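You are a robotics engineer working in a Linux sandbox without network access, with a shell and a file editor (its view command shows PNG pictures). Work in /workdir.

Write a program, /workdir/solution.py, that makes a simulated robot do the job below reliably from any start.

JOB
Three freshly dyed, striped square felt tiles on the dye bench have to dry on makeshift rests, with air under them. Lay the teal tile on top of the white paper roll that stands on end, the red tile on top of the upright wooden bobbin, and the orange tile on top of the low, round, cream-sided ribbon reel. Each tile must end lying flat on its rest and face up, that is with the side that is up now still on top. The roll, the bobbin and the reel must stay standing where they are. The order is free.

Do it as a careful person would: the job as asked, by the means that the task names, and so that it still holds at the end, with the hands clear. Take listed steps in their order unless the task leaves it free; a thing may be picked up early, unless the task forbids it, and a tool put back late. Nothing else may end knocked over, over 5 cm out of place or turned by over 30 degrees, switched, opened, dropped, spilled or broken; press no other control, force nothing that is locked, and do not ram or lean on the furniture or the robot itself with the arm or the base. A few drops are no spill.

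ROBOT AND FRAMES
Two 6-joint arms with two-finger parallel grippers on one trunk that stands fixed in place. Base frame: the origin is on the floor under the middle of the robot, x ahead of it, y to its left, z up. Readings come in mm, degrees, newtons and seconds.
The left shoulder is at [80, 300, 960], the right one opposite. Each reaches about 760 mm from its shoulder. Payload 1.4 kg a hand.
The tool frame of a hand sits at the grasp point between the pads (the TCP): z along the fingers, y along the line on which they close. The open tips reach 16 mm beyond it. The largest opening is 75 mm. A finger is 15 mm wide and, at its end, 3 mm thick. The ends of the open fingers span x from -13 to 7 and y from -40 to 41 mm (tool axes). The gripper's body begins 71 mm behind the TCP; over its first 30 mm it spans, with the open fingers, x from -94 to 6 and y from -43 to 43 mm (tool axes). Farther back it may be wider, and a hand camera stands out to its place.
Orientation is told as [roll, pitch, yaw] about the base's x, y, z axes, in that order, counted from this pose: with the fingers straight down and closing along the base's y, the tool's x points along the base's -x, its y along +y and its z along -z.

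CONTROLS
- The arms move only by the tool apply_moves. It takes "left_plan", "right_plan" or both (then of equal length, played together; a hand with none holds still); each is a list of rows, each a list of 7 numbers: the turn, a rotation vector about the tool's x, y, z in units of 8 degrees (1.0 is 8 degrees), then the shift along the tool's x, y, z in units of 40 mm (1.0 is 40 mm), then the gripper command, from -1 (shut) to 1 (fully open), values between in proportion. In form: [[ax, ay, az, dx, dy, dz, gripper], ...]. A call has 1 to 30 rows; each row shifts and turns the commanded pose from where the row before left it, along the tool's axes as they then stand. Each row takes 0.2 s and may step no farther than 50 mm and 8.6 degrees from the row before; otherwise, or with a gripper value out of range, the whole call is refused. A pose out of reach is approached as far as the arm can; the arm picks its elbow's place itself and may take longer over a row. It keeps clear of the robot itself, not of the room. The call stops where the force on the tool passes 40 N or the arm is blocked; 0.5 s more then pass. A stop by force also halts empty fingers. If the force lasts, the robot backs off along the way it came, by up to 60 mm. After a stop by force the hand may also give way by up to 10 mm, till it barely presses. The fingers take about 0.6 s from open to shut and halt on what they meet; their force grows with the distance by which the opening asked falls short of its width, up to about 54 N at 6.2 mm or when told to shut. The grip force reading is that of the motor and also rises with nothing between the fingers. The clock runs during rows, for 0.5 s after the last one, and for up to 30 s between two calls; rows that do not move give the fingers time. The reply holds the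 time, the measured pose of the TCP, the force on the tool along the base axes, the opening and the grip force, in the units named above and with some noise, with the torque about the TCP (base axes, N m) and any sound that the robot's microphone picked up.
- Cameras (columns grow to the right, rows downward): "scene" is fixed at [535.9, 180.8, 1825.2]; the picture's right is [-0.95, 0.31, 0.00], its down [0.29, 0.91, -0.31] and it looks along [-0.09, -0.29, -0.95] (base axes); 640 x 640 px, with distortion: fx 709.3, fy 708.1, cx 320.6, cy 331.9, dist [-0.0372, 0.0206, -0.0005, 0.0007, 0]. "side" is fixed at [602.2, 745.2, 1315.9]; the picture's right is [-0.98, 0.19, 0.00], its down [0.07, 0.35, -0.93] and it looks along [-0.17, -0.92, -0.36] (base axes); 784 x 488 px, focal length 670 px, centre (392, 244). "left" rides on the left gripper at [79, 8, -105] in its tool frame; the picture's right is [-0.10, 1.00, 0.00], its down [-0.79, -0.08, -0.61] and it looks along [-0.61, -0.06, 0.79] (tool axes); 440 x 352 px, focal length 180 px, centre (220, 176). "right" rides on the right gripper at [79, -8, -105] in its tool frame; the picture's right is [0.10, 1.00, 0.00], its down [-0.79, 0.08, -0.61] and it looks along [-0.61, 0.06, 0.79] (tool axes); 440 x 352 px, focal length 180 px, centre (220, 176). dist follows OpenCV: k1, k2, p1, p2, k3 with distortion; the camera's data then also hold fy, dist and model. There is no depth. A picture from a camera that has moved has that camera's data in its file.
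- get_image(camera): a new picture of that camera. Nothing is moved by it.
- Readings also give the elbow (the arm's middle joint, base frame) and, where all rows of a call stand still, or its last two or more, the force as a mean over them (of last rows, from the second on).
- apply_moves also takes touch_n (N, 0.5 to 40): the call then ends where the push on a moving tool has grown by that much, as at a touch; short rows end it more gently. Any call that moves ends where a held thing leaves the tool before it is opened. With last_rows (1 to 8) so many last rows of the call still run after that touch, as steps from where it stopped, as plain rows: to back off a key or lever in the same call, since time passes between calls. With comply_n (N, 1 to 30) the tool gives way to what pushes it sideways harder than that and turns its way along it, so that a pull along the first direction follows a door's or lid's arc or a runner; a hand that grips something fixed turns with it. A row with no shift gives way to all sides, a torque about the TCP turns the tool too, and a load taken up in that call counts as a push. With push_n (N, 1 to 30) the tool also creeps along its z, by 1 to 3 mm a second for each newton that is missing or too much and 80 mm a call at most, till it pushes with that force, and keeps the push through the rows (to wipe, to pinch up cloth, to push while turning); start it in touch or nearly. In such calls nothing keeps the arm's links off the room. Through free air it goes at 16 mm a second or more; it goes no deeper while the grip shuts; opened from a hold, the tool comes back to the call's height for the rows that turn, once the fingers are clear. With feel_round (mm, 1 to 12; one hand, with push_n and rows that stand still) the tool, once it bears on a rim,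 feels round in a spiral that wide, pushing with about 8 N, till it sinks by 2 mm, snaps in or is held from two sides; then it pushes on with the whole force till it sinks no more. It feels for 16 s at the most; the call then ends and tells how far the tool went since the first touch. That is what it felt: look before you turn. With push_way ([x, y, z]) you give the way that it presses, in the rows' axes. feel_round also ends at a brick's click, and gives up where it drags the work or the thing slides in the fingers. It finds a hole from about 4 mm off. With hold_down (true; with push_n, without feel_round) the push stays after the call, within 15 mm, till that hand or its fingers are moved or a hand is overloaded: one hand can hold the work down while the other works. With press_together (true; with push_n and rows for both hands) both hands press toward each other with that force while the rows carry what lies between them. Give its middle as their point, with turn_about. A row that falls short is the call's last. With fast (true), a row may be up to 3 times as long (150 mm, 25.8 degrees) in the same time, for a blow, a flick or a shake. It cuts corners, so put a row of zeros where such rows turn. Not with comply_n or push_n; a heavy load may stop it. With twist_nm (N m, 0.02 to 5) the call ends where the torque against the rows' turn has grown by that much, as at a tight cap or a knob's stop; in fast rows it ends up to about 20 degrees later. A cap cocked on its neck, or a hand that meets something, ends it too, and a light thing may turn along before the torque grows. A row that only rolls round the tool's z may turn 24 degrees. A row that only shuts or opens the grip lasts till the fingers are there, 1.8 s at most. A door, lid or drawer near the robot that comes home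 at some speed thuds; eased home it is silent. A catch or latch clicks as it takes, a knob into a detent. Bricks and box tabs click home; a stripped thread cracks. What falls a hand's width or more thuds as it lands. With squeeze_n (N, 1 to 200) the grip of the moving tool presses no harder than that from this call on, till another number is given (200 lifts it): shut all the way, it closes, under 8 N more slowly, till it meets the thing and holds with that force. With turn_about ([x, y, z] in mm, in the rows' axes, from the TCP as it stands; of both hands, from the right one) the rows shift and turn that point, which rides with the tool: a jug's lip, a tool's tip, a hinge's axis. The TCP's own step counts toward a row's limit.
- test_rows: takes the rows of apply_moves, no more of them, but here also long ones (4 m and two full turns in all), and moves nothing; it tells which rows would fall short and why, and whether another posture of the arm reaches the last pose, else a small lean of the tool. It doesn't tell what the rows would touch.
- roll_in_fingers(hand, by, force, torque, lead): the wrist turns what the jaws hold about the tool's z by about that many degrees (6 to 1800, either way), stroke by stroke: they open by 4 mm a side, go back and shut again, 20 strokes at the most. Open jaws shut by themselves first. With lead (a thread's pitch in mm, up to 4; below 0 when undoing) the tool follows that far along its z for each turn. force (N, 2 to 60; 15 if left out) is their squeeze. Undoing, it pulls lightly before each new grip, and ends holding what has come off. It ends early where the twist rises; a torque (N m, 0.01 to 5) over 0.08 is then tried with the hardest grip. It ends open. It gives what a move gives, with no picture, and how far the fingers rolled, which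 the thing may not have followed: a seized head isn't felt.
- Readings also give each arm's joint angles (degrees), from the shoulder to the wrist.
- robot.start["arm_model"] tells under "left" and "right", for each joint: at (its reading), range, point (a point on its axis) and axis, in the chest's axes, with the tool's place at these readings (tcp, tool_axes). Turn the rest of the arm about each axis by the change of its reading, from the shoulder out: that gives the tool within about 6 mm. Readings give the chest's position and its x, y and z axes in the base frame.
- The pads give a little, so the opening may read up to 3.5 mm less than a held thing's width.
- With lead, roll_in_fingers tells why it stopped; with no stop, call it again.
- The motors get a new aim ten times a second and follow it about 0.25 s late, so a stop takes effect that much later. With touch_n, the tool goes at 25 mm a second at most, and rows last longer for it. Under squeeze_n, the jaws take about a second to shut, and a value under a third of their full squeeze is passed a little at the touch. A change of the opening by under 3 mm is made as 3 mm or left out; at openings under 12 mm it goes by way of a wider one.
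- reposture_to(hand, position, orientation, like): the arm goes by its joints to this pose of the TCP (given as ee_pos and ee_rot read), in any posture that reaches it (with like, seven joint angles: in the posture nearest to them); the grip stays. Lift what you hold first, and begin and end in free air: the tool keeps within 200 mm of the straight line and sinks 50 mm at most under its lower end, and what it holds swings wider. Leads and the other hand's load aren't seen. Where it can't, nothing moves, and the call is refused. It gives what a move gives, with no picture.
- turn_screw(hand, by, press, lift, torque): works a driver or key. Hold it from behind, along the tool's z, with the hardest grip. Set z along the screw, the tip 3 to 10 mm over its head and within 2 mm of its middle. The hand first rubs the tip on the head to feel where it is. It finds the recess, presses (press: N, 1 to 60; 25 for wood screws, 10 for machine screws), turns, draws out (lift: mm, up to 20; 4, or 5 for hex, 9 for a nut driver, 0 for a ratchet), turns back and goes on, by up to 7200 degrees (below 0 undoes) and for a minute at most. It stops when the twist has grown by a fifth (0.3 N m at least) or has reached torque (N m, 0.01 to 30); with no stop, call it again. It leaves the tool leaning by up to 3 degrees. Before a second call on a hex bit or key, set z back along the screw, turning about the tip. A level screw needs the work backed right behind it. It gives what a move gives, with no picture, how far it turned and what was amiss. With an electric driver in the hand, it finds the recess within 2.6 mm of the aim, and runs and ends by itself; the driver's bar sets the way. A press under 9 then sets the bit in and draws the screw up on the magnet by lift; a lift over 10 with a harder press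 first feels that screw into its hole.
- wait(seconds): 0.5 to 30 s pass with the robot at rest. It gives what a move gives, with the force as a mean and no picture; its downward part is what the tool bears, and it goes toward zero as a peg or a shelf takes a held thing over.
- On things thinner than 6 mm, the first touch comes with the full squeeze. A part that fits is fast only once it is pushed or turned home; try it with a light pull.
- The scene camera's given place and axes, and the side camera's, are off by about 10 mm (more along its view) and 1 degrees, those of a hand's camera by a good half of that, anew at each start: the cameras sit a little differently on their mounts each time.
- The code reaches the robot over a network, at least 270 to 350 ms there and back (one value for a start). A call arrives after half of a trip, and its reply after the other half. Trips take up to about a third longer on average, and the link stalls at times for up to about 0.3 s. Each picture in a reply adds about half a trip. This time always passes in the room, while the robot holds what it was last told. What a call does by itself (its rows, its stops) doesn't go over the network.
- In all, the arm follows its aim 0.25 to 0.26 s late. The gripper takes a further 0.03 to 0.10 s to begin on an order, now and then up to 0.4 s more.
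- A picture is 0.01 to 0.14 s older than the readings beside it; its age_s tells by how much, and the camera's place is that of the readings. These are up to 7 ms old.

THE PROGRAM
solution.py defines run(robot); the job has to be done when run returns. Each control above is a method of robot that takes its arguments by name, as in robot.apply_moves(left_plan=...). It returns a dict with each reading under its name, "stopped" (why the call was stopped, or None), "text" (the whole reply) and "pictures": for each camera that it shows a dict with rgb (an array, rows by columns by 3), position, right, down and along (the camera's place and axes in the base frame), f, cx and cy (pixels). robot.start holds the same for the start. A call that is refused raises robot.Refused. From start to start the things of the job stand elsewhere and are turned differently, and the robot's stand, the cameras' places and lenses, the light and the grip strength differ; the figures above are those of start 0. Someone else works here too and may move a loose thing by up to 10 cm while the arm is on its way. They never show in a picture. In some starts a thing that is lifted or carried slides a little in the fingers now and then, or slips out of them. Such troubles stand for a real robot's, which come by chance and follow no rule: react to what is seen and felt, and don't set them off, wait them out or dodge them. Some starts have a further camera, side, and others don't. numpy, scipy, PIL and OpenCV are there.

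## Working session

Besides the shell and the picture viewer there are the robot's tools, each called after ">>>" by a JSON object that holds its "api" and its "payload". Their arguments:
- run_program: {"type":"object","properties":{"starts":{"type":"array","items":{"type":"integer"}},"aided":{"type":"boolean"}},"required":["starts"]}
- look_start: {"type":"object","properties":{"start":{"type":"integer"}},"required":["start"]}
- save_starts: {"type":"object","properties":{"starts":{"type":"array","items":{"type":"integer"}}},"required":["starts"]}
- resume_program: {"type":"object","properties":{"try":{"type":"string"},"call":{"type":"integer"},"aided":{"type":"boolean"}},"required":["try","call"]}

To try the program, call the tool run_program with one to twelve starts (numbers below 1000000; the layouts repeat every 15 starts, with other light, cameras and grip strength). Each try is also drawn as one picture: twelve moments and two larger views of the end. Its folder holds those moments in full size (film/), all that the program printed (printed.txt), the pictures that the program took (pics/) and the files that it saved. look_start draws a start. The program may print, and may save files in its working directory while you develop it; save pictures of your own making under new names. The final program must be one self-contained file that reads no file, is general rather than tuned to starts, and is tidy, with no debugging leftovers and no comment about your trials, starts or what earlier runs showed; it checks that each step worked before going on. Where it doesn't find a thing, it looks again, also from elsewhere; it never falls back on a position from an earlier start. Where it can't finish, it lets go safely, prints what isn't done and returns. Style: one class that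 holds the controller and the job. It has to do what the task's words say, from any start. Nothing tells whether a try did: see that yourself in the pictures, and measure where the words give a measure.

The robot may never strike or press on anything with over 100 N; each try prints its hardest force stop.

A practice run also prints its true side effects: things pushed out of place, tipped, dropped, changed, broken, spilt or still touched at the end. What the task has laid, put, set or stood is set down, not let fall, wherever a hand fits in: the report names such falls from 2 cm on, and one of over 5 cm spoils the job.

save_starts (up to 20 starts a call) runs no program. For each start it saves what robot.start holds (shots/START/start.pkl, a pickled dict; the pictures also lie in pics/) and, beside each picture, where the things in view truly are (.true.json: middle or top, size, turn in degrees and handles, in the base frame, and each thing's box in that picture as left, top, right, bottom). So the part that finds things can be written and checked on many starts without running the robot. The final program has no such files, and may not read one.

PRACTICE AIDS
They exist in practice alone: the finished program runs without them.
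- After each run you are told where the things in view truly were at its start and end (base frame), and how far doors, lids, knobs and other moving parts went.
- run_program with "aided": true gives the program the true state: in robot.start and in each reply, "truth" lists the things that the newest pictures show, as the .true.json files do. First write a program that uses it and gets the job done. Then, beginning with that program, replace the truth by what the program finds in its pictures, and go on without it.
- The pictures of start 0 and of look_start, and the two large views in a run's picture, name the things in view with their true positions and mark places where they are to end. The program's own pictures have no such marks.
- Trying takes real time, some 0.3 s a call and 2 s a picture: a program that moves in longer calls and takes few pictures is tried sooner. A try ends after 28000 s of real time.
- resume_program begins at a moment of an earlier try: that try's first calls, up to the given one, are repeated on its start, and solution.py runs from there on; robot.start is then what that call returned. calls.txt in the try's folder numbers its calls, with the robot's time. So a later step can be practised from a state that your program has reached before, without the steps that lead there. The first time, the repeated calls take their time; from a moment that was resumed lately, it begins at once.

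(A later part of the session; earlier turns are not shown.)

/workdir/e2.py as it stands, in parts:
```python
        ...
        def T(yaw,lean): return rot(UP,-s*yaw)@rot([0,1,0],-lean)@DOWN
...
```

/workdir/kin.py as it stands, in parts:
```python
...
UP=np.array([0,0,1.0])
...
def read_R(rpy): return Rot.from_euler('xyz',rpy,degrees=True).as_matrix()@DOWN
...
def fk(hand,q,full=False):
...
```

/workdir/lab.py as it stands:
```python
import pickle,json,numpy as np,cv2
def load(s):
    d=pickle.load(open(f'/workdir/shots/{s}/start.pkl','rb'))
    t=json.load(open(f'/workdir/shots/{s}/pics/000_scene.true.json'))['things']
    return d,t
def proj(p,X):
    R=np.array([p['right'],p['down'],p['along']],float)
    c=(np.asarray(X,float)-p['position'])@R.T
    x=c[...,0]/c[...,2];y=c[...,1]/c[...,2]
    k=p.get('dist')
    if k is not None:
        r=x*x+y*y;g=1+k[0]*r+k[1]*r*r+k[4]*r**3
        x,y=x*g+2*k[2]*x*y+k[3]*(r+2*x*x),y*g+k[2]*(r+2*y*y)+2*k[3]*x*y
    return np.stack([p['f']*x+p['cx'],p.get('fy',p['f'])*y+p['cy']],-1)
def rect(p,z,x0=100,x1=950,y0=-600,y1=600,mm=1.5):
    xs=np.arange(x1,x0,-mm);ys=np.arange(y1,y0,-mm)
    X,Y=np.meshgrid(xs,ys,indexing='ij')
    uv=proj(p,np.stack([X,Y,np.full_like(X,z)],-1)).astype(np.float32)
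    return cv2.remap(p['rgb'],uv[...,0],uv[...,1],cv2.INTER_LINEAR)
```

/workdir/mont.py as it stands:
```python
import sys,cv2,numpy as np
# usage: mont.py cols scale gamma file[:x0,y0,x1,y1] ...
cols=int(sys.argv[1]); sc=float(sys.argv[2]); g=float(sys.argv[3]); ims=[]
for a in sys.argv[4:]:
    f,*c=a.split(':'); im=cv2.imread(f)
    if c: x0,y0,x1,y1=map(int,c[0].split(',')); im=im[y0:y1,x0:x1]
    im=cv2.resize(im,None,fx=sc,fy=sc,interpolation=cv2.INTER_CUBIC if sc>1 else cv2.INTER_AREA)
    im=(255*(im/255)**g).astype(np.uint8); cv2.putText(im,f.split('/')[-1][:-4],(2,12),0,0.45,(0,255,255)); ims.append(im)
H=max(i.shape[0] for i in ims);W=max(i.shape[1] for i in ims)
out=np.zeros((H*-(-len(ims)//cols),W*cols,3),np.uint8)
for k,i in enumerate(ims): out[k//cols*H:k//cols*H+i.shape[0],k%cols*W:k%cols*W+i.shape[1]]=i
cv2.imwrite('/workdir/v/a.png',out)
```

>>> {"api": "run_program", "payload": {"starts": [0,7,20], "aided": true}}

```text
start 0: the program ran to its end; ended at 69 s after 49 calls; force stops 0; side effects: none; picture: runs/005_start0/film.png
truly, at the start (base frame, mm): felted coaster middle [450.0, -217.0, 883.0], turned -99.0 degrees; spare till roll middle [693.0, -109.0, 905.0], turned 25.0 degrees; felted coaster middle [437.0, -53.0, 883.0], turned -100.0 degrees; wooden bobbin middle [613.0, -121.0, 915.0], turned -160.0 degrees; felted coaster middle [443.0, 116.0, 883.0], turned 133.0 degrees; ribbon reel middle [594.0, 90.0, 893.0], turned -145.0 degrees; wool skein middle [460.0, 450.0, 900.0], turned 90.0 degrees; wool skein middle [525.0, 450.0, 900.0], turned 90.0 degrees; sponge middle [470.0, -550.0, 896.0]; indigo vat start key middle [606.0, 275.0, 929.0], slid to -0.0 (shut 0.0, open 6.0); dye bench undyed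 drawer middle [580.0, 300.0, 743.0], slid to 0.0 (shut 0.0, open 328.0); indigo vat power switch middle [605.0, 470.0, 929.0], turned to -12.0 degrees (shut -12.0, open 12.0); drying cabinet door middle [587.0, -425.0, 1093.0], turned to 0.0 degrees (shut 0.0, open 105.0); dye bench indigo drawer middle [580.0, 300.0, 618.0], slid to 0.0 (shut 0.0, open 328.0); indigo vat middle [720.0, 370.0, 965.0], turned -90.0 degrees
truly, at the end (base frame, mm): felted coaster middle [450.0, -217.0, 883.0], turned -99.0 degrees; spare till roll middle [693.0, -109.0, 905.0], turned 25.0 degrees; felted coaster middle [437.0, -53.0, 883.0], turned -100.0 degrees; wooden bobbin middle [613.0, -121.0, 915.0], turned -160.0 degrees; felted coaster middle [443.0, 116.0, 883.0], turned 133.0 degrees; ribbon reel middle [594.0, 90.0, 893.0], turned -145.0 degrees; sponge middle [470.0, -550.0, 896.0]; drying cabinet door middle [587.0, -425.0, 1093.0], turned to 0.0 degrees (shut 0.0, open 105.0); indigo vat start key middle [606.0, 275.0, 929.0], slid to -0.0 (shut 0.0, open 6.0); dye bench undyed drawer middle [580.0, 300.0, 743.0], slid to 0.0 (shut 0.0, open 328.0); drying cabinet power switch middle [597.0, -630.0, 1024.0], turned to -12.0 degrees (shut -12.0, open 12.0); drying cabinet start key middle [596.0, -630.0, 1080.0], slid to -0.0 (shut 0.0, open 6.0); indigo vat middle [720.0, 370.0, 965.0], turned -90.0 degrees
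truly, parts that move: indigo vat start key slides from 0 (shut) to 6 (open) mm: -0 at the start, -0 to -0 on the way, -0 at the end; dye bench undyed drawer slides from 0 (shut) to 328 (open) mm: 0 at the start, 0 to 0 on the way, 0 at the end; indigo vat power switch turns from -12 (shut) to 12 (open) degrees: -12 at the start, -12 to -12 on the way, -12 at the end; drying cabinet door turns from 0 (shut) to 105 (open) degrees: 0 at the start, 0 to 0 on the way, 0 at the end; dye bench indigo drawer slides from 0 (shut) to 328 (open) mm: 0 at the start, 0 to 0 on the way, 0 at the end; indigo vat lid turns from 0 (shut) to 95 (open) degrees: -0 at the start, -0 to -0 on the way, -0 at the end; drying cabinet power switch turns from -12 (shut) to 12 (open) degrees: -12 at the start, -12 to -12 on the way, -12 at the end; drying cabinet start key slides from 0 (shut) to 6 (open) mm: -0 at the start, -0 to -0 on the way, -0 at the end
450.   -0. 1020.] err [ 0.1  1.3 -3.9] [-0.7  0.5  0.1] F [4.4, 4.8, 0.7] w 74.9 0.1 stop None []
 r t 14.4 cmd [360. -60. 980.] err [ 2.5  2.2 -1.5] [-0.4  0.3 -0.2] F [4.4, 3.8, -0.2] w 74.9 0.0 stop None []
 r t 16.3 cmd [ 350.   20. 1000.] err [-0.6 -2.9 -2.5] [-0.2  0.2 -0.4] F [-3.3, -3.9, 2.0] w 74.9 0.1 stop None []
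 r t 18.4 cmd [ 480.  -20. 1020.] err [-3.9  0.9 -0.8] [-0.5  0.2  0.6] F [-2.5, -1.0, 1.8] w 74.9 0.0 stop None []
 r t 22.3 cmd [ 450.   -0. 1020.] err [-0.5 -1.4  1.2] [ 0.7 -0.1 -0.1] F [-3.7, -3.7, -2.4] w 74.9 0.0 stop None []
 r t 26.6 cmd [ 450.   -0. 1020.] err [-0.9  2.1 -4.4] [-0.3  0.6  0. ] F [2.7, 3.6, 1.3] w 74.9 0.1 stop None []
 r t 28.7 cmd [340. -60. 990.] err [ 1.5  0.2 -1.3] [-0.4  0.3  0.2] F [2.3, 3.2, 1.5] w 74.9 0.1 stop None []
 r t 32.6 cmd [ 400. -120. 1050.] err [-1.3  0.1  0. ] [-0.2 -0.3  0.1] F [-4.1, -3.4, -4.9] w 74.9 0.0 stop None []
 r t 35.3 cmd [ 300. -330. 1000.] err [0.2 2.1 2.4] [ 0.1 -0.6  0. ] F [0.7, 0.5, 0.6] w 74.9 0.0 stop None []
 l t 37.0 cmd [ 380.  200. 1000.] err [-0.3  1.7  0.2] [-0.1 -0.3 -0. ] F [-6.5, 2.9, -3.5] w 74.9 0.0 stop None []
skip [420, 100.0, 980] -8.368603042652367
skip [440, 0.0, 960] -99
skip [440, -100.0, 1000] -99
skip [440, 100.0, 1000] -99
 l t 39.5 cmd [ 450.   80. 1080.] err [-1.1  1.3 -6.7] [0.5 1.5 0.2] F [2.3, -1.1, 0.3] w 74.9 0.2 stop None []
 l t 41.4 cmd [ 450.    0. 1020.] err [ 2.3 -1.  -5.5] [ 0.4  0.5 -0.3] F [4.9, -4.7, 2.4] w 74.9 0.1 stop None []
 l t 45.1 cmd [ 450.    0. 1020.] err [-0.1 -2.1 -4.7] [0.7 0.5 0.1] F [2.3, -2.6, 0.1] w 74.9 0.1 stop None []
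 l t 47.0 cmd [360.  60. 980.] err [ 0.1 -1.4 -0.6] [ 0.1  0.6 -0. ] F [1.7, -2.6, 1.4] w 74.9 0.1 stop None []
 l t 49.0 cmd [ 350.  -20. 1000.] err [-0.9  2.6 -2.8] [0.4 0.5 0.4] F [-3.0, 2.1, 1.2] w 74.9 0.1 stop None []
 l t 51.1 cmd [ 480.   20. 1020.] err [-3.8 -1.8  0.8] [ 0.2  0.1 -0.6] F [-5.0, 1.3, 1.0] w 74.9 0.0 stop None []
 l t 55.0 cmd [ 450.    0. 1020.] err [0.1 1.2 1.5] [-0.8 -0.   0.1] F [-3.9, 5.4, -3.0] w 74.9 0.0 stop None []
 l t 59.3 cmd [ 450.    0. 1020.] err [ 0.1 -2.7 -4.6] [0.5 0.7 0.1] F [0.4, -1.4, 0.6] w 74.9 0.1 stop None []
 l t 61.4 cmd [340.  60. 990.] err [ 0.7 -1.  -1.8] [ 0.7  0.4 -0.2] F [1.6, -3.0, 0.7] w 74.9 0.0 stop None []
 l t 65.3 cmd [ 400.  120. 1050.] err [-0.3 -0.2  0.1] [ 0.3 -0.3 -0.4] F [-4.1, 2.2, -2.6] w 74.9 0.3 stop None []
 l t 68.0 cmd [ 300.  330. 1000.] err [ 1.  -2.1  2.4] [ 0.2 -0.8 -0.1] F [-3.0, -1.5, -2.2] w 74.9 0.1 stop None []

start 7: the program ran to its end; ended at 72 s after 49 calls; force stops 0; side effects: none; picture: runs/005_start7/film.png
truly, at the start (base frame, mm): felted coaster middle [447.0, -214.0, 883.0], turned -176.0 degrees; spare till roll middle [570.0, -100.0, 905.0], turned -78.0 degrees; felted coaster middle [434.0, -26.0, 883.0], turned 27.0 degrees; wooden bobbin middle [613.0, -15.0, 915.0], turned 171.0 degrees; felted coaster middle [499.0, 150.0, 883.0], turned 144.0 degrees; ribbon reel middle [666.0, 188.0, 893.0], turned -169.0 degrees; sponge middle [470.0, -450.0, 896.0]; wool skein middle [460.0, 550.0, 900.0], turned 90.0 degrees; indigo vat start key middle [606.0, 375.0, 929.0], slid to -0.0 (shut 0.0, open 6.0); dye bench undyed drawer middle [580.0, 400.0, 743.0], slid to 0.0 (shut 0.0, open 328.0); wool skein middle [525.0, 550.0, 900.0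], turned 90.0 degrees; drying cabinet door middle [587.0, -325.0, 1093.0], turned to 0.0 degrees (shut 0.0, open 105.0); dye bench indigo drawer middle [580.0, 400.0, 618.0], slid to 0.0 (shut 0.0, open 328.0); indigo vat power switch middle [605.0, 570.0, 929.0], turned to -12.0 degrees (shut -12.0, open 12.0)
truly, at the end (base frame, mm): felted coaster middle [447.0, -214.0, 883.0], turned -176.0 degrees; spare till roll middle [570.0, -100.0, 905.0], turned -78.0 degrees; felted coaster middle [434.0, -26.0, 883.0], turned 27.0 degrees; wooden bobbin middle [613.0, -15.0, 915.0], turned 171.0 degrees; felted coaster middle [499.0, 150.0, 883.0], turned 144.0 degrees; ribbon reel middle [666.0, 188.0, 893.0], turned -169.0 degrees; sponge middle [470.0, -450.0, 896.0]; drying cabinet door middle [587.0, -325.0, 1093.0], turned to 0.0 degrees (shut 0.0, open 105.0); indigo vat start key middle [606.0, 375.0, 929.0], slid to -0.0 (shut 0.0, open 6.0); drying cabinet power switch middle [597.0, -530.0, 1024.0], turned to -12.0 degrees (shut -12.0, open 12.0); drying cabinet start key middle [596.0, -530.0, 1080.0], slid to -0.0 (shut 0.0, open 6.0); dye bench undyed drawer middle [580.0, 400.0, 743.0], slid to 0.0 (shut 0.0, open 328.0)
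truly, parts that move: indigo vat start key slides from 0 (shut) to 6 (open) mm: -0 at the start, -0 to -0 on the way, -0 at the end; dye bench undyed drawer slides from 0 (shut) to 328 (open) mm: 0 at the start, 0 to 0 on the way, 0 at the end; drying cabinet door turns from 0 (shut) to 105 (open) degrees: 0 at the start, 0 to 0 on the way, 0 at the end; dye bench indigo drawer slides from 0 (shut) to 328 (open) mm: 0 at the start, 0 to 0 on the way, 0 at the end; indigo vat power switch turns from -12 (shut) to 12 (open) degrees: -12 at the start, -12 to -12 on the way, -12 at the end; drying cabinet start key slides from 0 (shut) to 6 (open) mm: -0 at the start, -0 to -0 on the way, -0 at the end; drying cabinet power switch turns from -12 (shut) to 12 (open) degrees: -12 at the start, -12 to -12 on the way, -12 at the end
 1020.] err [ 1.   0.5 -3.6] [-0.7 -0.   0.1] F [4.2, 2.8, 1.2] w 75.1 0.2 stop None []
 r t 15.3 cmd [360. -60. 980.] err [4.  2.2 1.1] [ 0.1  0.1 -0.1] F [3.7, 2.7, 0.5] w 75.1 0.1 stop None []
 r t 17.4 cmd [ 350.   20. 1000.] err [-1.8 -2.7 -4.2] [-0.4  0.3 -0.2] F [-4.5, -4.5, -0.1] w 75.1 0.0 stop None []
 r t 19.6 cmd [ 480.  -20. 1020.] err [-3.1 -1.3 -2. ] [-0.5  0.2  0.5] F [-5.2, -1.6, -1.6] w 75.1 0.0 stop None []
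 r t 23.7 cmd [ 450.   -0. 1020.] err [-1.  -1.5 -0.1] [ 0.7  0.2 -0.1] F [-2.2, -1.5, -2.6] w 75.1 0.0 stop None []
 r t 28.2 cmd [ 450.   -0. 1020.] err [ 0.3  1.5 -3.9] [-0.3  0.3 -0.2] F [1.5, 2.0, -1.8] w 75.1 0.1 stop None []
 r t 30.5 cmd [340. -60. 990.] err [0.6 4.4 0.6] [-0.3 -0.2  0.3] F [3.9, 5.3, -1.5] w 75.1 0.0 stop None []
 r t 34.6 cmd [ 400. -120. 1050.] err [-1.3 -1.2 -0.5] [-0.4 -0.5  0.1] F [-6.8, -2.3, -5.7] w 75.1 0.1 stop None []
 r t 37.6 cmd [ 300. -330. 1000.] err [1.3 0.3 3. ] [-0.1 -0.9 -0.2] F [-0.6, 0.6, -0.3] w 75.1 0.1 stop None []
 l t 39.4 cmd [ 380.  200. 1000.] err [-1.2  0.4  0.3] [-0.1 -0.3  0.1] F [-8.3, 3.0, -4.2] w 75.1 0.0 stop None []
skip [420, 100.0, 980] -8.368603042652367
skip [440, 0.0, 960] -99
skip [440, -100.0, 1000] -99
skip [440, 100.0, 1000] -99
 l t 42.0 cmd [ 450.   80. 1080.] err [-2.6  0.1 -9. ] [0.6 1.3 0.1] F [-2.6, 2.9, -4.3] w 75.1 0.1 stop None []
 l t 44.1 cmd [ 450.    0. 1020.] err [ 1.8 -0.9 -3.8] [ 0.7  0.6 -0.4] F [4.5, -3.1, 1.3] w 75.1 0.0 stop None []
 l t 47.9 cmd [ 450.    0. 1020.] err [ 0.  -1.4 -4.3] [ 0.9  0.2 -0.3] F [3.5, -3.5, 1.8] w 75.1 0.1 stop None []
 l t 50.0 cmd [360.  60. 980.] err [ 1.7 -2.  -3. ] [-0.   0.6  0.3] F [5.3, -3.7, -1.7] w 75.1 0.1 stop None []
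 l t 52.0 cmd [ 350.  -20. 1000.] err [-1.3  1.8 -1.4] [ 0.5 -0.2  0.5] F [-5.3, 3.5, 0.3] w 75.1 0.1 stop None []
 l t 54.3 cmd [ 480.   20. 1020.] err [-4.5 -2.4 -0.6] [ 0.6 -0.  -0.8] F [-5.2, 0.7, -2.5] w 75.1 0.0 stop None []
 l t 58.3 cmd [ 450.    0. 1020.] err [-1.5  0.9  1.8] [-0.8 -0.3  0.4] F [-3.2, 3.7, -1.9] w 75.1 0.0 stop None []
 l t 62.7 cmd [ 450.    0. 1020.] err [-0.5 -2.9 -4.1] [ 0.3  0.6 -0. ] F [2.2, -3.4, 0.7] w 75.1 0.0 stop None []
 l t 64.9 cmd [340.  60. 990.] err [ 1.1 -0.1 -4.4] [1.  0.5 0. ] F [1.5, -3.4, -1.3] w 75.1 0.0 stop None []
 l t 68.9 cmd [ 400.  120. 1050.] err [-0.6 -1.1  0.4] [ 0.4 -0.4 -0.4] F [-4.0, 2.0, -5.0] w 75.1 0.0 stop None []
 l t 71.7 cmd [ 300.  330. 1000.] err [ 0.1 -0.2  3.5] [-0.2 -1.1 -0.1] F [3.4, -1.2, 2.0] w 75.1 0.1 stop None []

start 20: the program ran to its end; ended at 70 s after 49 calls; force stops 0; side effects: none; picture: runs/005_start20/film.png
truly, at the start (base frame, mm): felted coaster middle [490.0, -202.0, 883.0], turned -72.0 degrees; spare till roll middle [606.0, -45.0, 905.0], turned 19.0 degrees; felted coaster middle [475.0, 42.0, 883.0], turned 95.0 degrees; wooden bobbin middle [660.0, 45.0, 915.0], turned 15.0 degrees; felted coaster middle [483.0, 197.0, 883.0], turned 69.0 degrees; ribbon reel middle [679.0, 183.0, 893.0], turned 24.0 degrees; sponge middle [470.0, -450.0, 896.0]; wool skein middle [460.0, 550.0, 900.0], turned 90.0 degrees; indigo vat start key middle [606.0, 375.0, 929.0], slid to -0.0 (shut 0.0, open 6.0); dye bench undyed drawer middle [580.0, 400.0, 743.0], slid to 0.0 (shut 0.0, open 328.0); wool skein middle [525.0, 550.0, 900.0], turned 90.0 degrees; drying cabinet door middle [587.0, -325.0, 1093.0], turned to 0.0 degrees (shut 0.0, open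 105.0); dye bench indigo drawer middle [580.0, 400.0, 618.0], slid to 0.0 (shut 0.0, open 328.0); indigo vat power switch middle [605.0, 570.0, 929.0], turned to -12.0 degrees (shut -12.0, open 12.0)
truly, at the end (base frame, mm): felted coaster middle [490.0, -202.0, 883.0], turned -72.0 degrees; spare till roll middle [606.0, -45.0, 905.0], turned 19.0 degrees; felted coaster middle [475.0, 42.0, 883.0], turned 95.0 degrees; wooden bobbin middle [660.0, 45.0, 915.0], turned 15.0 degrees; felted coaster middle [483.0, 197.0, 883.0], turned 69.0 degrees; ribbon reel middle [679.0, 183.0, 893.0], turned 24.0 degrees; sponge middle [470.0, -450.0, 896.0]; wool skein middle [460.0, 550.0, 900.0], turned 90.0 degrees; drying cabinet door middle [587.0, -325.0, 1093.0], turned to 0.0 degrees (shut 0.0, open 105.0); indigo vat start key middle [606.0, 375.0, 929.0], slid to -0.0 (shut 0.0, open 6.0); wool skein middle [525.0, 550.0, 900.0], turned 90.0 degrees; drying cabinet power switch middle [597.0, -530.0, 1024.0], turned to -12.0 degrees (shut -12.0, open 12.0); drying cabinet start key middle [596.0, -530.0, 1080.0], slid to -0.0 (shut 0.0, open 6.0); dye bench undyed drawer middle [580.0, 400.0, 743.0], slid to 0.0 (shut 0.0, open 328.0); indigo vat power switch middle [605.0, 570.0, 929.0], turned to -12.0 degrees (shut -12.0, open 12.0)
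truly, parts that move: indigo vat start key slides from 0 (shut) to 6 (open) mm: -0 at the start, -0 to -0 on the way, -0 at the end; dye bench undyed drawer slides from 0 (shut) to 328 (open) mm: 0 at the start, 0 to 0 on the way, 0 at the end; drying cabinet door turns from 0 (shut) to 105 (open) degrees: 0 at the start, 0 to 0 on the way, 0 at the end; dye bench indigo drawer slides from 0 (shut) to 328 (open) mm: 0 at the start, 0 to 0 on the way, 0 at the end; indigo vat power switch turns from -12 (shut) to 12 (open) degrees: -12 at the start, -12 to -12 on the way, -12 at the end; drying cabinet start key slides from 0 (shut) to 6 (open) mm: -0 at the start, -0 to -0 on the way, -0 at the end; drying cabinet power switch turns from -12 (shut) to 12 (open) degrees: -12 at the start, -12 to -12 on the way, -12 at the end
020.] err [ 0.4  1.7 -4.3] [-0.8  0.4  0.2] F [4.9, 3.3, 0.4] w 75.0 0.1 stop None []
 r t 14.7 cmd [360. -60. 980.] err [ 0.7  1.3 -1.6] [ 0.1  0.4 -0.3] F [4.3, 3.4, -1.1] w 75.0 0.0 stop None []
 r t 16.6 cmd [ 350.   20. 1000.] err [-1.6 -2.3 -2.4] [-0.4  0.  -0.2] F [-1.7, -3.1, 0.1] w 75.0 0.1 stop None []
 r t 18.8 cmd [ 480.  -20. 1020.] err [-3.5  0.1 -1.4] [-0.4  0.4  0.4] F [-4.7, -2.2, 1.7] w 75.0 0.1 stop None []
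 r t 22.7 cmd [ 450.   -0. 1020.] err [-0.8 -0.8  1.4] [0.8 0.1 0.1] F [-3.3, -3.8, -2.2] w 75.0 0.0 stop None []
 r t 27.1 cmd [ 450.   -0. 1020.] err [-0.3  2.  -3.7] [-0.1  0.4 -0.4] F [-0.1, -1.3, -0.9] w 75.0 0.1 stop None []
 r t 29.2 cmd [340. -60. 990.] err [ 0.   3.3 -1.9] [-0.6  0.3  0.3] F [2.1, 3.9, 0.3] w 75.0 0.1 stop None []
 r t 33.2 cmd [ 400. -120. 1050.] err [-1.   1.   0.4] [-0.2 -0.3  0.5] F [-1.2, -0.6, -0.7] w 75.0 0.0 stop None []
 r t 35.9 cmd [ 300. -330. 1000.] err [-0.3  2.2  1.9] [-0.1 -0.4 -0.1] F [0.5, -0.1, 1.1] w 75.0 0.1 stop None []
 l t 37.5 cmd [ 380.  200. 1000.] err [-1.7  2.1  1.2] [-0.2 -0.5 -0. ] F [-7.8, 2.7, -4.2] w 75.0 0.1 stop None []
skip [420, 100.0, 980] -8.368603042652367
skip [440, 0.0, 960] -99
skip [440, -100.0, 1000] -99
skip [440, 100.0, 1000] -99
 l t 40.1 cmd [ 450.   80. 1080.] err [-0.7  1.1 -6.6] [0.6 1.2 0.2] F [3.8, -2.0, 1.0] w 75.0 0.1 stop None []
 l t 42.0 cmd [ 450.    0. 1020.] err [ 0.9 -2.3 -2.6] [ 0.4  0.5 -0.4] F [5.9, -4.4, 1.8] w 75.0 0.1 stop None []
 l t 45.9 cmd [ 450.    0. 1020.] err [-0.4 -1.4 -4.2] [ 0.6  0.3 -0.1] F [-1.5, 1.1, -2.0] w 75.0 0.0 stop None []
 l t 47.8 cmd [360.  60. 980.] err [ 3.1 -1.9  1. ] [-0.1  0.4  0.1] F [3.8, -2.0, -0.3] w 75.0 0.1 stop None []
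 l t 49.8 cmd [ 350.  -20. 1000.] err [-0.9  4.2 -3.2] [0.5 0.6 0.3] F [-3.7, 4.7, -1.4] w 75.0 0.1 stop None []
 l t 51.9 cmd [ 480.   20. 1020.] err [-5.7 -1.  -1.9] [ 0.4  0.2 -0.7] F [-4.8, 1.7, -0.2] w 75.0 0.0 stop None []
 l t 55.9 cmd [ 450.    0. 1020.] err [0.5 0.4 1.4] [-0.8 -0.4 -0. ] F [-1.9, 1.9, -0.3] w 75.0 0.0 stop None []
 l t 60.2 cmd [ 450.    0. 1020.] err [-0.2 -2.4 -3.1] [0.3 0.5 0.1] F [2.0, -2.4, 1.5] w 75.0 0.1 stop None []
 l t 62.3 cmd [340.  60. 990.] err [ 1.7 -2.4 -2.2] [ 0.7  0.2 -0.3] F [2.8, -5.1, -0.1] w 75.0 0.1 stop None []
 l t 66.4 cmd [ 400.  120. 1050.] err [-1.9  0.1  0.5] [ 0.3 -0.4 -0.4] F [-5.4, 2.1, -4.2] w 75.0 0.1 stop None []
 l t 69.1 cmd [ 300.  330. 1000.] err [ 0.1 -0.5  3.5] [ 0.  -0.6  0.1] F [-2.3, -1.8, -1.6] w 75.0 0.1 stop None []
```

```bash
cd /workdir/runs/005_start20/pics; python3 /workdir/mont.py 4 0.9 0.9 $(ls 0[0-4]*_right.png | tail -n +2) $(ls 0*_left.png | tail -n 1)
```

```text
(no output)
```

View /workdir/v/a.png

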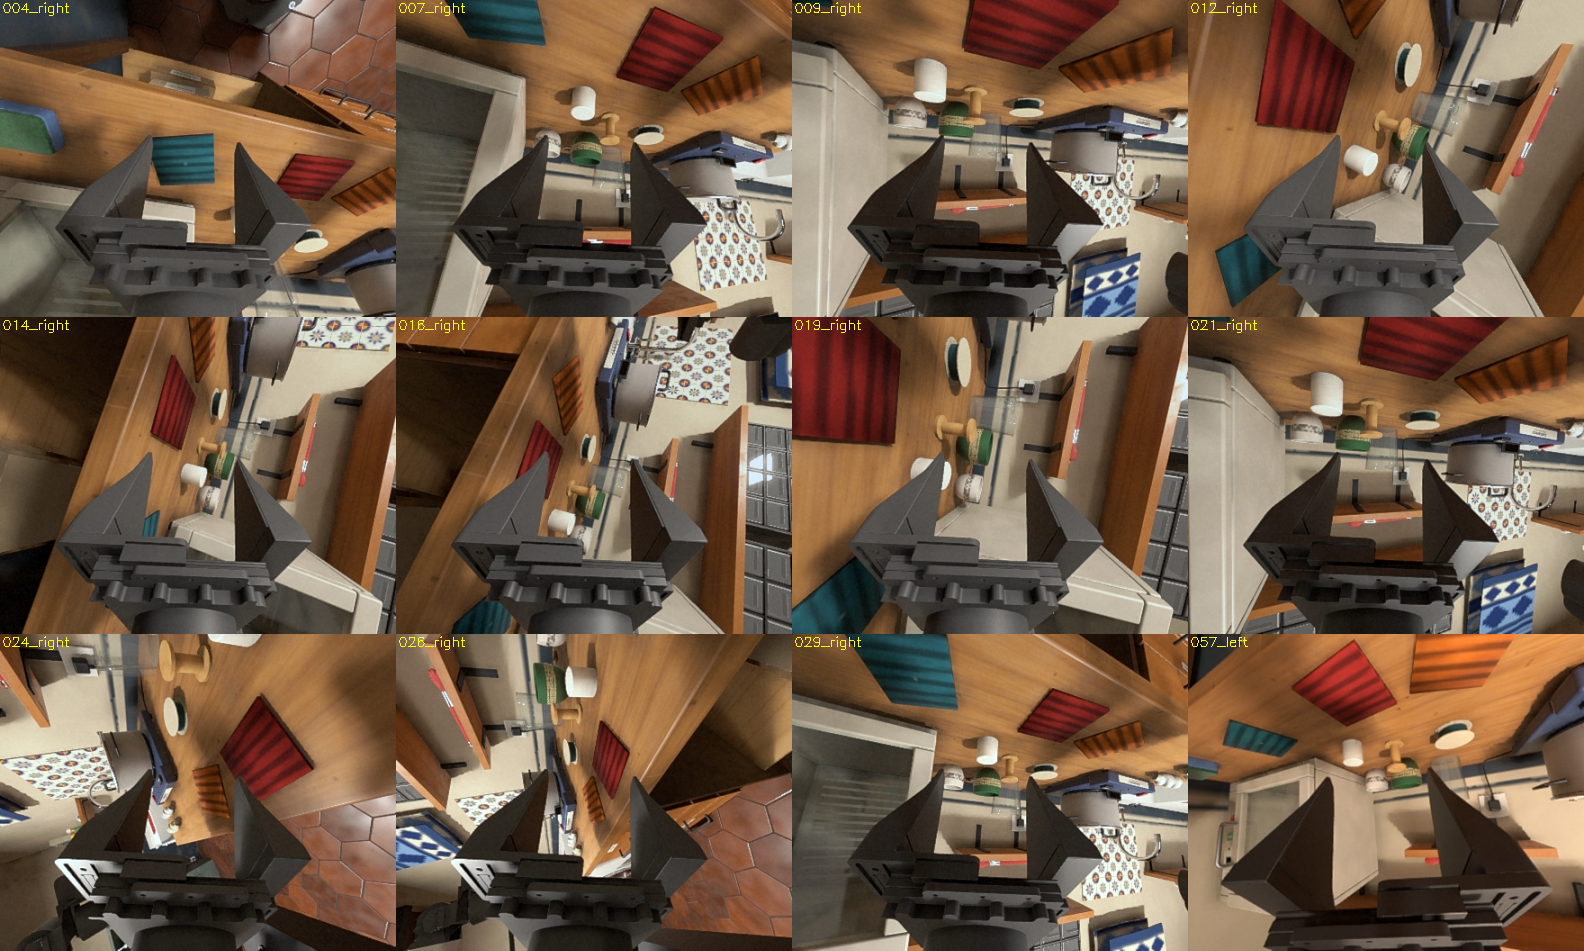

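```bash
cd /workdir; cat > vis0.py <<'EOF'
import numpy as np,cv2
from scipy.optimize import least_squares
from scipy.spatial.transform import Rotation as Rot
from lab import *
def ring(r,zs,n=48):
    a=np.arange(n)*2*np.pi/n
    return np.array([[r*np.cos(t),r*np.sin(t),z] for z in zs for t in a])
SLAB=np.array([[x,y,z] for x in(-55,55) for y in(-55,55) for z in(-3,3)],float)
SH={'teal':SLAB,'red':SLAB,'orange':SLAB,'roll':ring(24,(-25,25)),'reel':ring(42,(11,13)),'bobbin':ring(23.5,(30,35))}
NAMES=['teal','roll','red','bobbin','orange','reel']
def wood_of(p):
    w=rect(p,880,390,720,-300,300,5).reshape(-1,3).astype(float)+1
    u,v=w[:,1]/w[:,0],w[:,2]/w[:,0]; k=(u>.5)&(u<.78)&(v>.2)&(v<.52)&(w[:,0]>60)
    return np.array([np.median(u[k]),np.median(v[k]),np.median(w[k,0])])
def classes(p,wood):
    im=cv2.GaussianBlur(p['rgb'].astype(np.float32),(0,0),0.7)+1
    u=np.log(im[...,1]/im[...,0]/wood[0]); v=np.log(im[...,2]/im[...,0]/wood[1]); l=im.max(2)/wood[2]
    pale=(u>.2)&(u<.55)&(v>.4)&(v<1.15)
    return dict(teal=(u>.7)&(abs(v-u-.6)<.35),red=(u<-.6)&(v-u>0),orange=(u<-.2)&(v<-.55)&(v-u<-.2),roll=pale&(l>.75),reel=pale&(l>.9),bobbin=(u>.04)&(u<.2)&(abs(v)<.3)&(l>.9),grey=pale&(l<.75))
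def sample(img,pts): 
    return cv2.remap(img,pts[...,0].astype(np.float32),pts[...,1].astype(np.float32),cv2.INTER_LINEAR)
def edges(p,C,name,pos,R,reach):
    V=SH[name]; W=V@R.T+pos
    if ((W-p['position'])@p['along']).min()<15: return None
    uv=proj(p,W); h=cv2.convexHull(uv.astype(np.float32),returnPoints=False)[:,0]; g=np.roll(h,-1)
    e=uv[g]-uv[h]; L=np.linalg.norm(e,axis=1)+1e-9; cum=np.r_[0,np.cumsum(L)]
    s=np.arange(0,cum[-1],max(2.5,cum[-1]/150)); k=np.searchsorted(cum,s,'right')-1; t=(s-cum[k])/L[k]
    P=V[h[k]]+t[:,None]*(V[g[k]]-V[h[k]]); c=proj(p,P@R.T+pos); n=np.c_[e[k,1],-e[k,0]]/L[k,None]
    n*=np.sign(((c-uv.mean(0))*n).sum(1))[:,None]
    o=np.arange(-reach-3,reach+4); m=sample(C[name].astype(np.float32),c[:,None]+o[None,:,None]*n[:,None])
    N=len(o); sc=sum(m[:,3-j:N-3-j]-m[:,3+j:N-3+j] for j in(1,2,3))/3
    b=(sc-0.2*np.abs(o[3:-3])/reach).argmax(1); ok=sc[np.arange(len(b)),b]>.6
    c=c+o[3:-3][b,None]*n
    f=np.arange(-3,3.01,.5); col=sample(p['rgb'].astype(np.float32),c[:,None]+f[None,:,None]*n[:,None])
    a,z=col[:,:2].mean(1),col[:,-2:].mean(1); d=a-z
    w=np.clip(((col-z[:,None])*d[:,None]).sum(2)/((d*d).sum(1)[:,None]+1e-6),0,1)
    off=(w.sum(1)-0.5*(w[:,0]+w[:,-1]))*.5-3
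    H,Wd=C[name].shape
    ok&=(c[:,0]>4)&(c[:,1]>4)&(c[:,0]<Wd-5)&(c[:,1]<H-5)&(sample(C['grey'].astype(np.float32),(c+4*n)[:,None])[:,0]<.5)
    c=c+np.where(np.linalg.norm(d,axis=1)>20,off,0)[:,None]*n
    return P[ok],c[ok],n[ok]
def moved(p,x):
    q=dict(p); D=Rot.from_rotvec(x[3:],degrees=True).as_matrix(); q['position']=p['position']+x[:3]
    for k in('right','down','along'): q[k]=D@p[k]
    return q
def pnp(p,objs,wood,reaches=(25,12,5,3)):
    C=classes(p,wood); x=np.zeros(6)
    for reach in reaches:
        q=moved(p,x); E=[]
        for nme,(pos,R) in objs.items():
            if reach>6 and nme in('reel','bobbin','roll'): continue
            e=edges(q,C,nme,pos,R,reach)
            if e is not None: E.append((e[0]@R.T+pos,e[1],e[2]))
        P,c,n=[np.concatenate(a) for a in zip(*E)]
        f=lambda x:np.r_[((proj(moved(p,x),P)-c)*n).sum(1),x/[30,30,30,10,10,10]]
        r=least_squares(f,x,loss='cauchy',f_scale=reach/6); x=r.x
    return x,np.median(abs(r.fun[:-6])),len(c),c,np.sqrt(np.diag(np.linalg.inv(r.jac.T@r.jac)))
def objs_of(t): return {n:(np.array(th['centre']),Rot.from_euler('z',th['yaw'],degrees=True).as_matrix()) for n,th in zip(NAMES,t)}
EOF
cat > a2.py <<'EOF'
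from vis0 import *; from kin import *
np.set_printoptions(suppress=True,linewidth=200,precision=1,floatmode='fixed')
out={}
for s in (0,7,20):
    d,t=load(s); O=objs_of(t); log=pickle.load(open(f'runs/005_start{s}/log.pkl','rb')); W={}
    for r in log:
        h=r['cam']; p=r['pictures'][h]; W.setdefault(h,wood_of(p))
        x,e,n,c,sd=pnp(p,O,W[h])
        if h=='scene': print(s,h,x,round(e,2),n,sd); continue
        st=r['state']; R=read_R(st[h+'_ee_rot']); tcp=np.array(st[h+'_ee_pos']); q=np.delete(st[h+'_joint angles'],2)
        D=Rot.from_rotvec(x[3:],degrees=True).as_matrix(); dt=p['position']+x[:3]+D@(tcp-p['position'])-tcp
        out.setdefault((s,h),[]).append((q,p,x,sd))
        if s!=7: print(s,h[0],q.round().astype(int),'cam',x,'tcp',dt,'toolrot',R.T@x[3:],round(e,2),n,sd[:3].max().round(1))
pickle.dump(out,open('a2.pkl','wb'))
EOF
python3 a2.py
```

```text
0 r [16 24 71 85 90  6] cam [ 3.7 -1.2 -7.1  0.1 -0.4  1.3] tcp [ 3.9  0.8 -6.5] toolrot [-0.1 -0.4 -1.3] 0.3 275 1.2
0 r [31 22 61 65 96  9] cam [ 8.5 -2.0 -3.8 -0.8  0.2  1.9] tcp [ 6.7  1.1 -4.9] toolrot [-0.5  0.5 -2.0] 0.26 273 1.2
0 r [ 42  13  96  19 108  13] cam [ 0.9 -0.8 -0.6 -1.6 -0.2  0.1] tcp [ 0.8 -0.5 -1.7] toolrot [ 0.8  0.4 -1.3] 0.45 157 2.0
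0 r [ 32   6 117  -2  87  88] cam [  3.9   0.7 -11.2  -1.9  -0.8   1.1] tcp [ 4.7  1.6 -9.1] toolrot [ 0.4 -0.0 -2.3] 0.18 266 0.5
0 r [ 24  -9 151 -30  71  82] cam [ 5.5  2.5 -8.0 -1.5 -1.0  0.7] tcp [ 5.8  3.2 -6.2] toolrot [ 0.3  0.0 -1.8] 0.16 224 0.8
0 r [ 35   0 144 -37  71  84] cam [ 7.2  2.4 -7.7 -1.3 -1.2  0.4] tcp [ 7.4  2.8 -6.0] toolrot [ 0.4 -0.1 -1.8] 0.17 222 0.8
0 r [ 26  11 130 -41  81  88] cam [ 6.1  1.9 -7.6 -1.9 -0.8  0.7] tcp [ 6.3  3.1 -5.6] toolrot [ 0.4  0.3 -2.1] 0.2 131 0.8
0 r [ 42  12  97  18 108  14] cam [ 1.2 -0.6 -0.2 -1.5 -0.2  0.1] tcp [ 1.1 -0.3 -1.0] toolrot [ 0.8  0.3 -1.3] 0.46 162 2.6
0 r [ 46   7 116  -2 100 -84] cam [ 8.3  9.0 -3.5 -1.1  0.3  2.2] tcp [ 3.7  8.8 -5.7] toolrot [-0.9 -1.5 -1.7] 0.35 198 1.3
0 r [ 63  -6 141 -14 134 -67] cam [ 9.9  2.4  5.4 -2.1  0.6  1.8] tcp [6.2 2.8 1.0] toolrot [-1.1 -1.0 -2.4] 0.32 211 1.6
0 r [30 -1 96 45 97  7] cam [ 7.7 -0.6 -4.0 -0.9 -0.4  1.9] tcp [ 6.1  2.9 -4.0] toolrot [-0.5 -0.1 -2.1] 0.32 312 0.9
0 l [16 24 70 85 90  6] cam [-4.7 -7.1 -2.2  2.7 -1.1  1.3] tcp [-2.2 -0.3 -1.6] toolrot [-2.9 -0.6 -1.3] 0.31 275 1.5
0 l [31 22 60 65 96  9] cam [-7.1 -6.8 -3.9  1.4 -0.9  2.4] tcp [-4.4 -0.9 -3.3] toolrot [-2.7 -0.4 -1.1] 0.22 331 0.9
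0 l [ 42  14  96  18 108  13] cam [-4.5 -7.7 -5.8  0.5 -0.8  2.7] tcp [-2.2 -2.1 -4.5] toolrot [-2.6 -0.6 -0.9] 0.19 265 0.7
0 l [ 32   6 117  -2  87  88] cam [  3.8 -10.7   1.2   0.7   0.9   2.5] tcp [ 2.5 -4.8 -0.6] toolrot [-1.2 -2.2 -1.3] 0.22 241 0.8
0 l [ 24 -10 152 -30  71  83] cam [  4.1 -11.8   1.7   0.4   1.2   2.7] tcp [ 4.1 -5.7 -1.1] toolrot [-1.1 -2.3 -1.5] 0.21 235 1.0
0 l [ 35   0 144 -37  71  85] cam [  3.0 -10.3   1.6   0.5   1.2   2.6] tcp [ 4.2 -4.4 -1.3] toolrot [-1.1 -2.3 -1.4] 0.26 246 0.8
0 l [ 26  11 130 -41  81  88] cam [ -2.8 -25.4  19.4   4.5   2.2   2.9] tcp [ -3.6 -17.7  14.8] toolrot [-4.4 -3.3  1.8] 0.49 117 2.0
0 l [ 42  12  97  18 108  14] cam [-4.3 -7.8 -5.3  0.4 -0.8  2.8] tcp [-1.9 -2.0 -4.0] toolrot [-2.6 -0.6 -1.0] 0.19 255 0.7
0 l [ 46   8 115  -1 100 -84] cam [-5.0  1.5 -4.8  0.1 -0.0  2.1] tcp [-1.0  2.6 -5.0] toolrot [ 0.1  1.8 -1.0] 0.32 237 1.5
0 l [ 64  -6 141 -13 134 -67] cam [-35.7 -15.7   7.3   4.2  -6.0   5.6] tcp [-21.4  -4.6   8.5] toolrot [-4.7  7.3  3.0] 0.87 196 3.8
0 l [30 -1 96 45 96  7] cam [-7.2 -7.7 -2.4  1.3 -0.7  2.5] tcp [-4.7 -1.9 -2.0] toolrot [-2.7 -0.2 -1.0] 0.31 351 1.2
0 scene [ 3.7  5.0 -9.2 -0.1  0.7 -0.2] 0.24 543 [3.9 3.1 1.3 0.2 0.2 0.0]
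7 scene [ -8.9   8.5 -14.1   0.2  -0.9   0.3] 0.28 525 [4.8 3.8 2.3 0.2 0.3 0.1]
20 r [16 24 70 85 90  6] cam [-4.5  9.7  4.0 -1.1 -0.6 -2.9] tcp [-2.3  3.8  4.4] toolrot [ 1.2 -0.4  2.9] 0.21 227 1.2
20 r [31 22 60 64 96  9] cam [-7.6  8.4  0.1  0.3  0.0 -2.8] tcp [-5.4  3.1  0.3] toolrot [ 1.3 -0.1  2.4] 0.21 330 1.0
20 r [ 42  14  95  19 108  13] cam [-5.6  3.9 -2.4  1.1  0.5 -1.9] tcp [-3.9 -0.1 -2.6] toolrot [0.8 0.1 2.1] 0.25 264 0.8
20 r [ 32   6 117  -2  87  88] cam [-0.3  4.7  3.3  0.2  1.1 -2.1] tcp [-1.7  0.3  0.8] toolrot [ 0.8 -1.4  1.8] 0.28 347 0.8
20 r [ 24  -9 152 -31  71  83] cam [-0.5  3.6  7.5  0.6  2.0 -2.0] tcp [-1.1 -0.5  3.1] toolrot [ 1.0 -1.3  2.5] 0.28 231 1.9
20 r [ 35   0 144 -37  71  84] cam [-0.8  1.4  5.9  0.3  2.1 -2.0] tcp [-0.3 -2.8  1.5] toolrot [ 1.0 -1.4  2.3] 0.32 204 2.1
20 r [ 26  11 131 -42  81  88] cam [-1.5  2.1  7.0  1.2  2.1 -1.4] tcp [-2.1 -0.8  2.2] toolrot [ 1.0 -1.0  2.4] 0.25 202 0.8
20 r [ 42  12  97  18 108  14] cam [-5.6  3.9 -1.9  1.2  0.5 -1.9] tcp [-3.9 -0.2 -1.9] toolrot [0.8 0.0 2.1] 0.21 264 0.9
20 r [ 46   8 116  -2 100 -84] cam [-4.7 -5.8 -8.4  0.9  1.7 -1.0] tcp [-4.4 -5.3 -7.3] toolrot [-0.8 -0.0  2.0] 0.2 256 0.9
20 r [ 64  -5 141 -14 134 -67] cam [-4.5 -7.0 -5.6  1.3  0.7 -0.7] tcp [-3.9 -6.8 -4.2] toolrot [-0.4  0.1  1.7] 0.32 186 2.2
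20 r [30 -1 96 45 96  7] cam [-8.0  8.2  0.5  0.6  0.1 -2.2] tcp [-6.1  3.9  0.8] toolrot [ 1.0 -0.1  2.1] 0.23 316 0.9
20 l [16 24 71 85 90  6] cam [  4.4  -0.9 -16.8   0.7  -2.7   0.8] tcp [  9.5   1.3 -13.4] toolrot [-1.1 -2.5 -0.7] 0.37 229 2.3
20 l [31 21 61 64 96  9] cam [11.3 -4.4 -5.8 -0.0 -1.9  0.9] tcp [13.5 -2.7 -1.9] toolrot [-1.0 -1.8 -0.4] 0.21 312 1.0
20 l [ 43  13  95  19 108  13] cam [13.0 -4.0 -1.3 -0.6 -1.9  0.6] tcp [13.4 -2.6  3.2] toolrot [-0.6 -2.0 -0.3] 0.26 283 1.0
20 l [ 32   6 117  -3  87  88] cam [ 8.5 -2.8 -8.2  0.6 -0.7  1.1] tcp [ 8.8 -0.0 -6.6] toolrot [ 0.2 -1.4  0.2] 0.38 268 0.7
20 l [ 24  -9 151 -30  70  83] cam [-32.3 -11.6  -9.3   4.5  -6.9   2.9] tcp [-29.1  -3.4   5.3] toolrot [ 1.8 -5.5  6.6] 0.7 135 3.2
20 l [ 34  -1 144 -36  71  84] cam [ 9.6 -1.0 -7.0 -0.3 -1.0  0.9] tcp [10.5  0.9 -4.7] toolrot [ 0.8 -1.0  0.3] 0.4 146 3.4
20 l [ 26  11 131 -42  80  88] cam [-32.5 -24.1 -36.6   4.8 -12.8   4.1] tcp [-34.1 -15.1  -6.7] toolrot [ 7.6 -6.1 10.5] 0.61 121 2.7
20 l [ 42  12  97  18 108  14] cam [12.8 -3.8 -1.4 -0.7 -2.0  0.8] tcp [13.3 -2.0  3.4] toolrot [-0.7 -2.1 -0.4] 0.26 274 1.2
20 l [ 46   8 115  -2 100 -84] cam [ -1.4 -16.5  -1.4  -1.0  -0.9  -0.0] tcp [ -0.5 -17.5   1.0] toolrot [-1.3 -0.2 -0.2] 0.3 210 1.0
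20 l [ 64  -5 141 -14 134 -67] cam [  3.2 -13.0  -0.1  -1.1  -1.2   0.1] tcp [  4.4 -13.7   3.2] toolrot [-1.4 -0.2 -0.7] 0.32 212 1.9
20 l [30 -1 96 45 97  7] cam [10.6 -5.6 -3.3 -0.1 -2.0  0.7] tcp [12.2 -4.2  1.0] toolrot [-1.0 -1.9 -0.1] 0.33 329 1.4
20 scene [ 8.2  3.5  0.2 -1.1  0.1  0.1] 0.21 442 [7.0 4.2 0.9 0.2 0.4 0.1]
```

```bash
cd /workdir; cat > a3.py <<'EOF'
from vis0 import *; from kin import *
np.set_printoptions(suppress=True,linewidth=200,precision=2,floatmode='fixed')
out=pickle.load(open('a2.pkl','rb'))
def cam(h,q,p,th):
    p0,R0,(sh,el,j5,w,u,n,et)=fk(h,q,True)
    er=np.cross(et,UP); c=w+50*R0[:,2]
    dq=th[:6].copy()
    dq[1]+=th[12]*((c-sh)@er+.7*(el-sh)@er)/500; dq[2]+=th[13]*(c-el)@er/400; dq[3]+=th[14]*(c-j5)@er/120
    p1,R1=fk(h,q+dq)
    D=R1@Rot.from_rotvec(th[9:12],degrees=True).as_matrix()@R0.T
    r=dict(p); r['position']=p1+D@(p['position']-p0)+R1@th[6:9]
    for k in('right','down','along'): r[k]=D@p[k]
    return r
for (s,h),L in out.items():
    d,t=load(s); O=objs_of(t); wood=wood_of(L[0][1])
    pri=np.r_[[.5]*6,[8]*3,[3]*3,[.5]*3]
    def f0(th):
        r=[]
        for q,p,x,sd in L:
            a=cam(h,q,p,th); b=moved(p,x); r+=[(a['position']-b['position'])/2,(a['along']-b['along'])*200,(a['right']-b['right'])*200]
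        return np.r_[np.concatenate(r),th/pri]
    th=least_squares(f0,np.zeros(15),loss='cauchy').x
    Cs=[classes(p,wood) for q,p,x,sd in L]
    for reach in (4,2):
        E=[]
        for (q,p,x,sd),C in zip(L,Cs):
            e=[(edges(cam(h,q,p,th),C,n,pos,R,reach),pos,R) for n,(pos,R) in O.items()]
            E.append([np.concatenate(a) for a in zip(*[(a[0]@R.T+pos,a[1],a[2]) for a,pos,R in e if a is not None])])
        f=lambda th:np.concatenate([((proj(cam(h,l[0],l[1],th),P)-c)*n).sum(1) for l,(P,c,n) in zip(L,E)]+[th/pri*.5])
        r=least_squares(f,th,loss='cauchy',f_scale=.6); th=r.x
    print(s,h,'dq',th[:6],'t',th[6:9],'r',th[9:12],'sag',th[12:],np.median(abs(r.fun)).round(2))
    res=[]
    for (q,p,x,sd) in L:
        a=cam(h,q,p,th); x=pnp(a,O,wood,(3,2))[0]; tcp=fk(h,q)[0]
        res.append(np.r_[x[:3]+np.cross(np.radians(x[3:]),tcp-a['position']),x[3:]])
    print('    resid tcp',np.linalg.norm(np.array(res)[:,:3],axis=1),'\n    rot',np.linalg.norm(np.array(res)[:,3:],axis=1))
EOF
python3 a3.py
```

```text
0 right dq [ 0.04 -1.02  0.09 -0.14 -0.46 -0.05] t [-4.45 -2.03 10.56] r [-0.11 -0.41 -1.91] sag [0.69 0.18 1.17] 0.48
    resid tcp [2.74 1.08 2.21 1.55 0.08 2.53 1.46 3.80 1.49 4.85 1.98] 
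    rot [1.01 0.42 0.75 0.40 0.14 0.28 0.42 0.80 0.32 0.69 0.10]
0 left dq [ 0.85 -0.49 -0.16  0.16  2.68  0.05] t [ 2.68 -3.85  3.74] r [-0.25 -0.40 -1.62] sag [ 0.49 -0.20  1.27] 0.42
    resid tcp [0.73 1.21 1.11 0.56 1.26 2.47 6.16 0.64 2.45 3.03 2.64] 
    rot [0.53 0.33 0.42 0.16 0.28 0.44 0.89 0.47 0.43 0.64 0.23]
7 right dq [ 1.14 -3.52  2.31 -2.72  0.62 -0.03] t [-2.64  2.48  0.01] r [-0.23 -0.22 -1.67] sag [ 1.50 -0.05 -1.07] 0.57
    resid tcp [6.91 0.96 1.97 3.31 4.15 4.08 0.31 1.43 3.71 6.71 3.34] 
    rot [2.58 0.62 0.64 0.78 0.53 0.86 0.45 0.68 0.85 1.30 0.38]
7 left dq [-1.18  0.29  0.09  0.88 -1.27 -0.05] t [6.54 5.30 1.31] r [-0.53 -0.77  1.53] sag [ 0.47 -0.98  3.35] 0.41
    resid tcp [9.16 2.94 0.38 0.68 5.20 6.15 2.62 0.57 0.72 2.58 1.95] 
    rot [1.86 0.72 0.15 0.41 0.89 0.68 1.31 0.12 0.13 0.37 0.33]
20 right dq [ 0.06 -1.11  0.29 -0.25  0.68  0.06] t [0.51 5.84 0.55] r [ 0.15 -0.70  2.34] sag [0.67 0.31 1.35] 0.45
    resid tcp [3.93 1.46 1.20 1.73 0.55 2.15 1.43 1.41 1.54 1.13 3.08] 
    rot [0.95 0.47 0.25 0.58 0.11 0.42 0.48 0.15 0.35 0.59 0.36]
20 left dq [ 0.75 -1.51  0.41 -0.68  1.05  0.01] t [-9.46  3.66 11.66] r [-0.44 -1.04 -0.54] sag [ 0.85  0.48 -0.02] 0.49
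    resid tcp [3.75 0.87 1.48 1.42 6.07 5.25 0.87 1.79 2.41 3.34 1.97] 
    rot [1.07 0.40 0.14 0.36 1.09 0.78 0.53 0.26 0.58 1.00 0.15]
```

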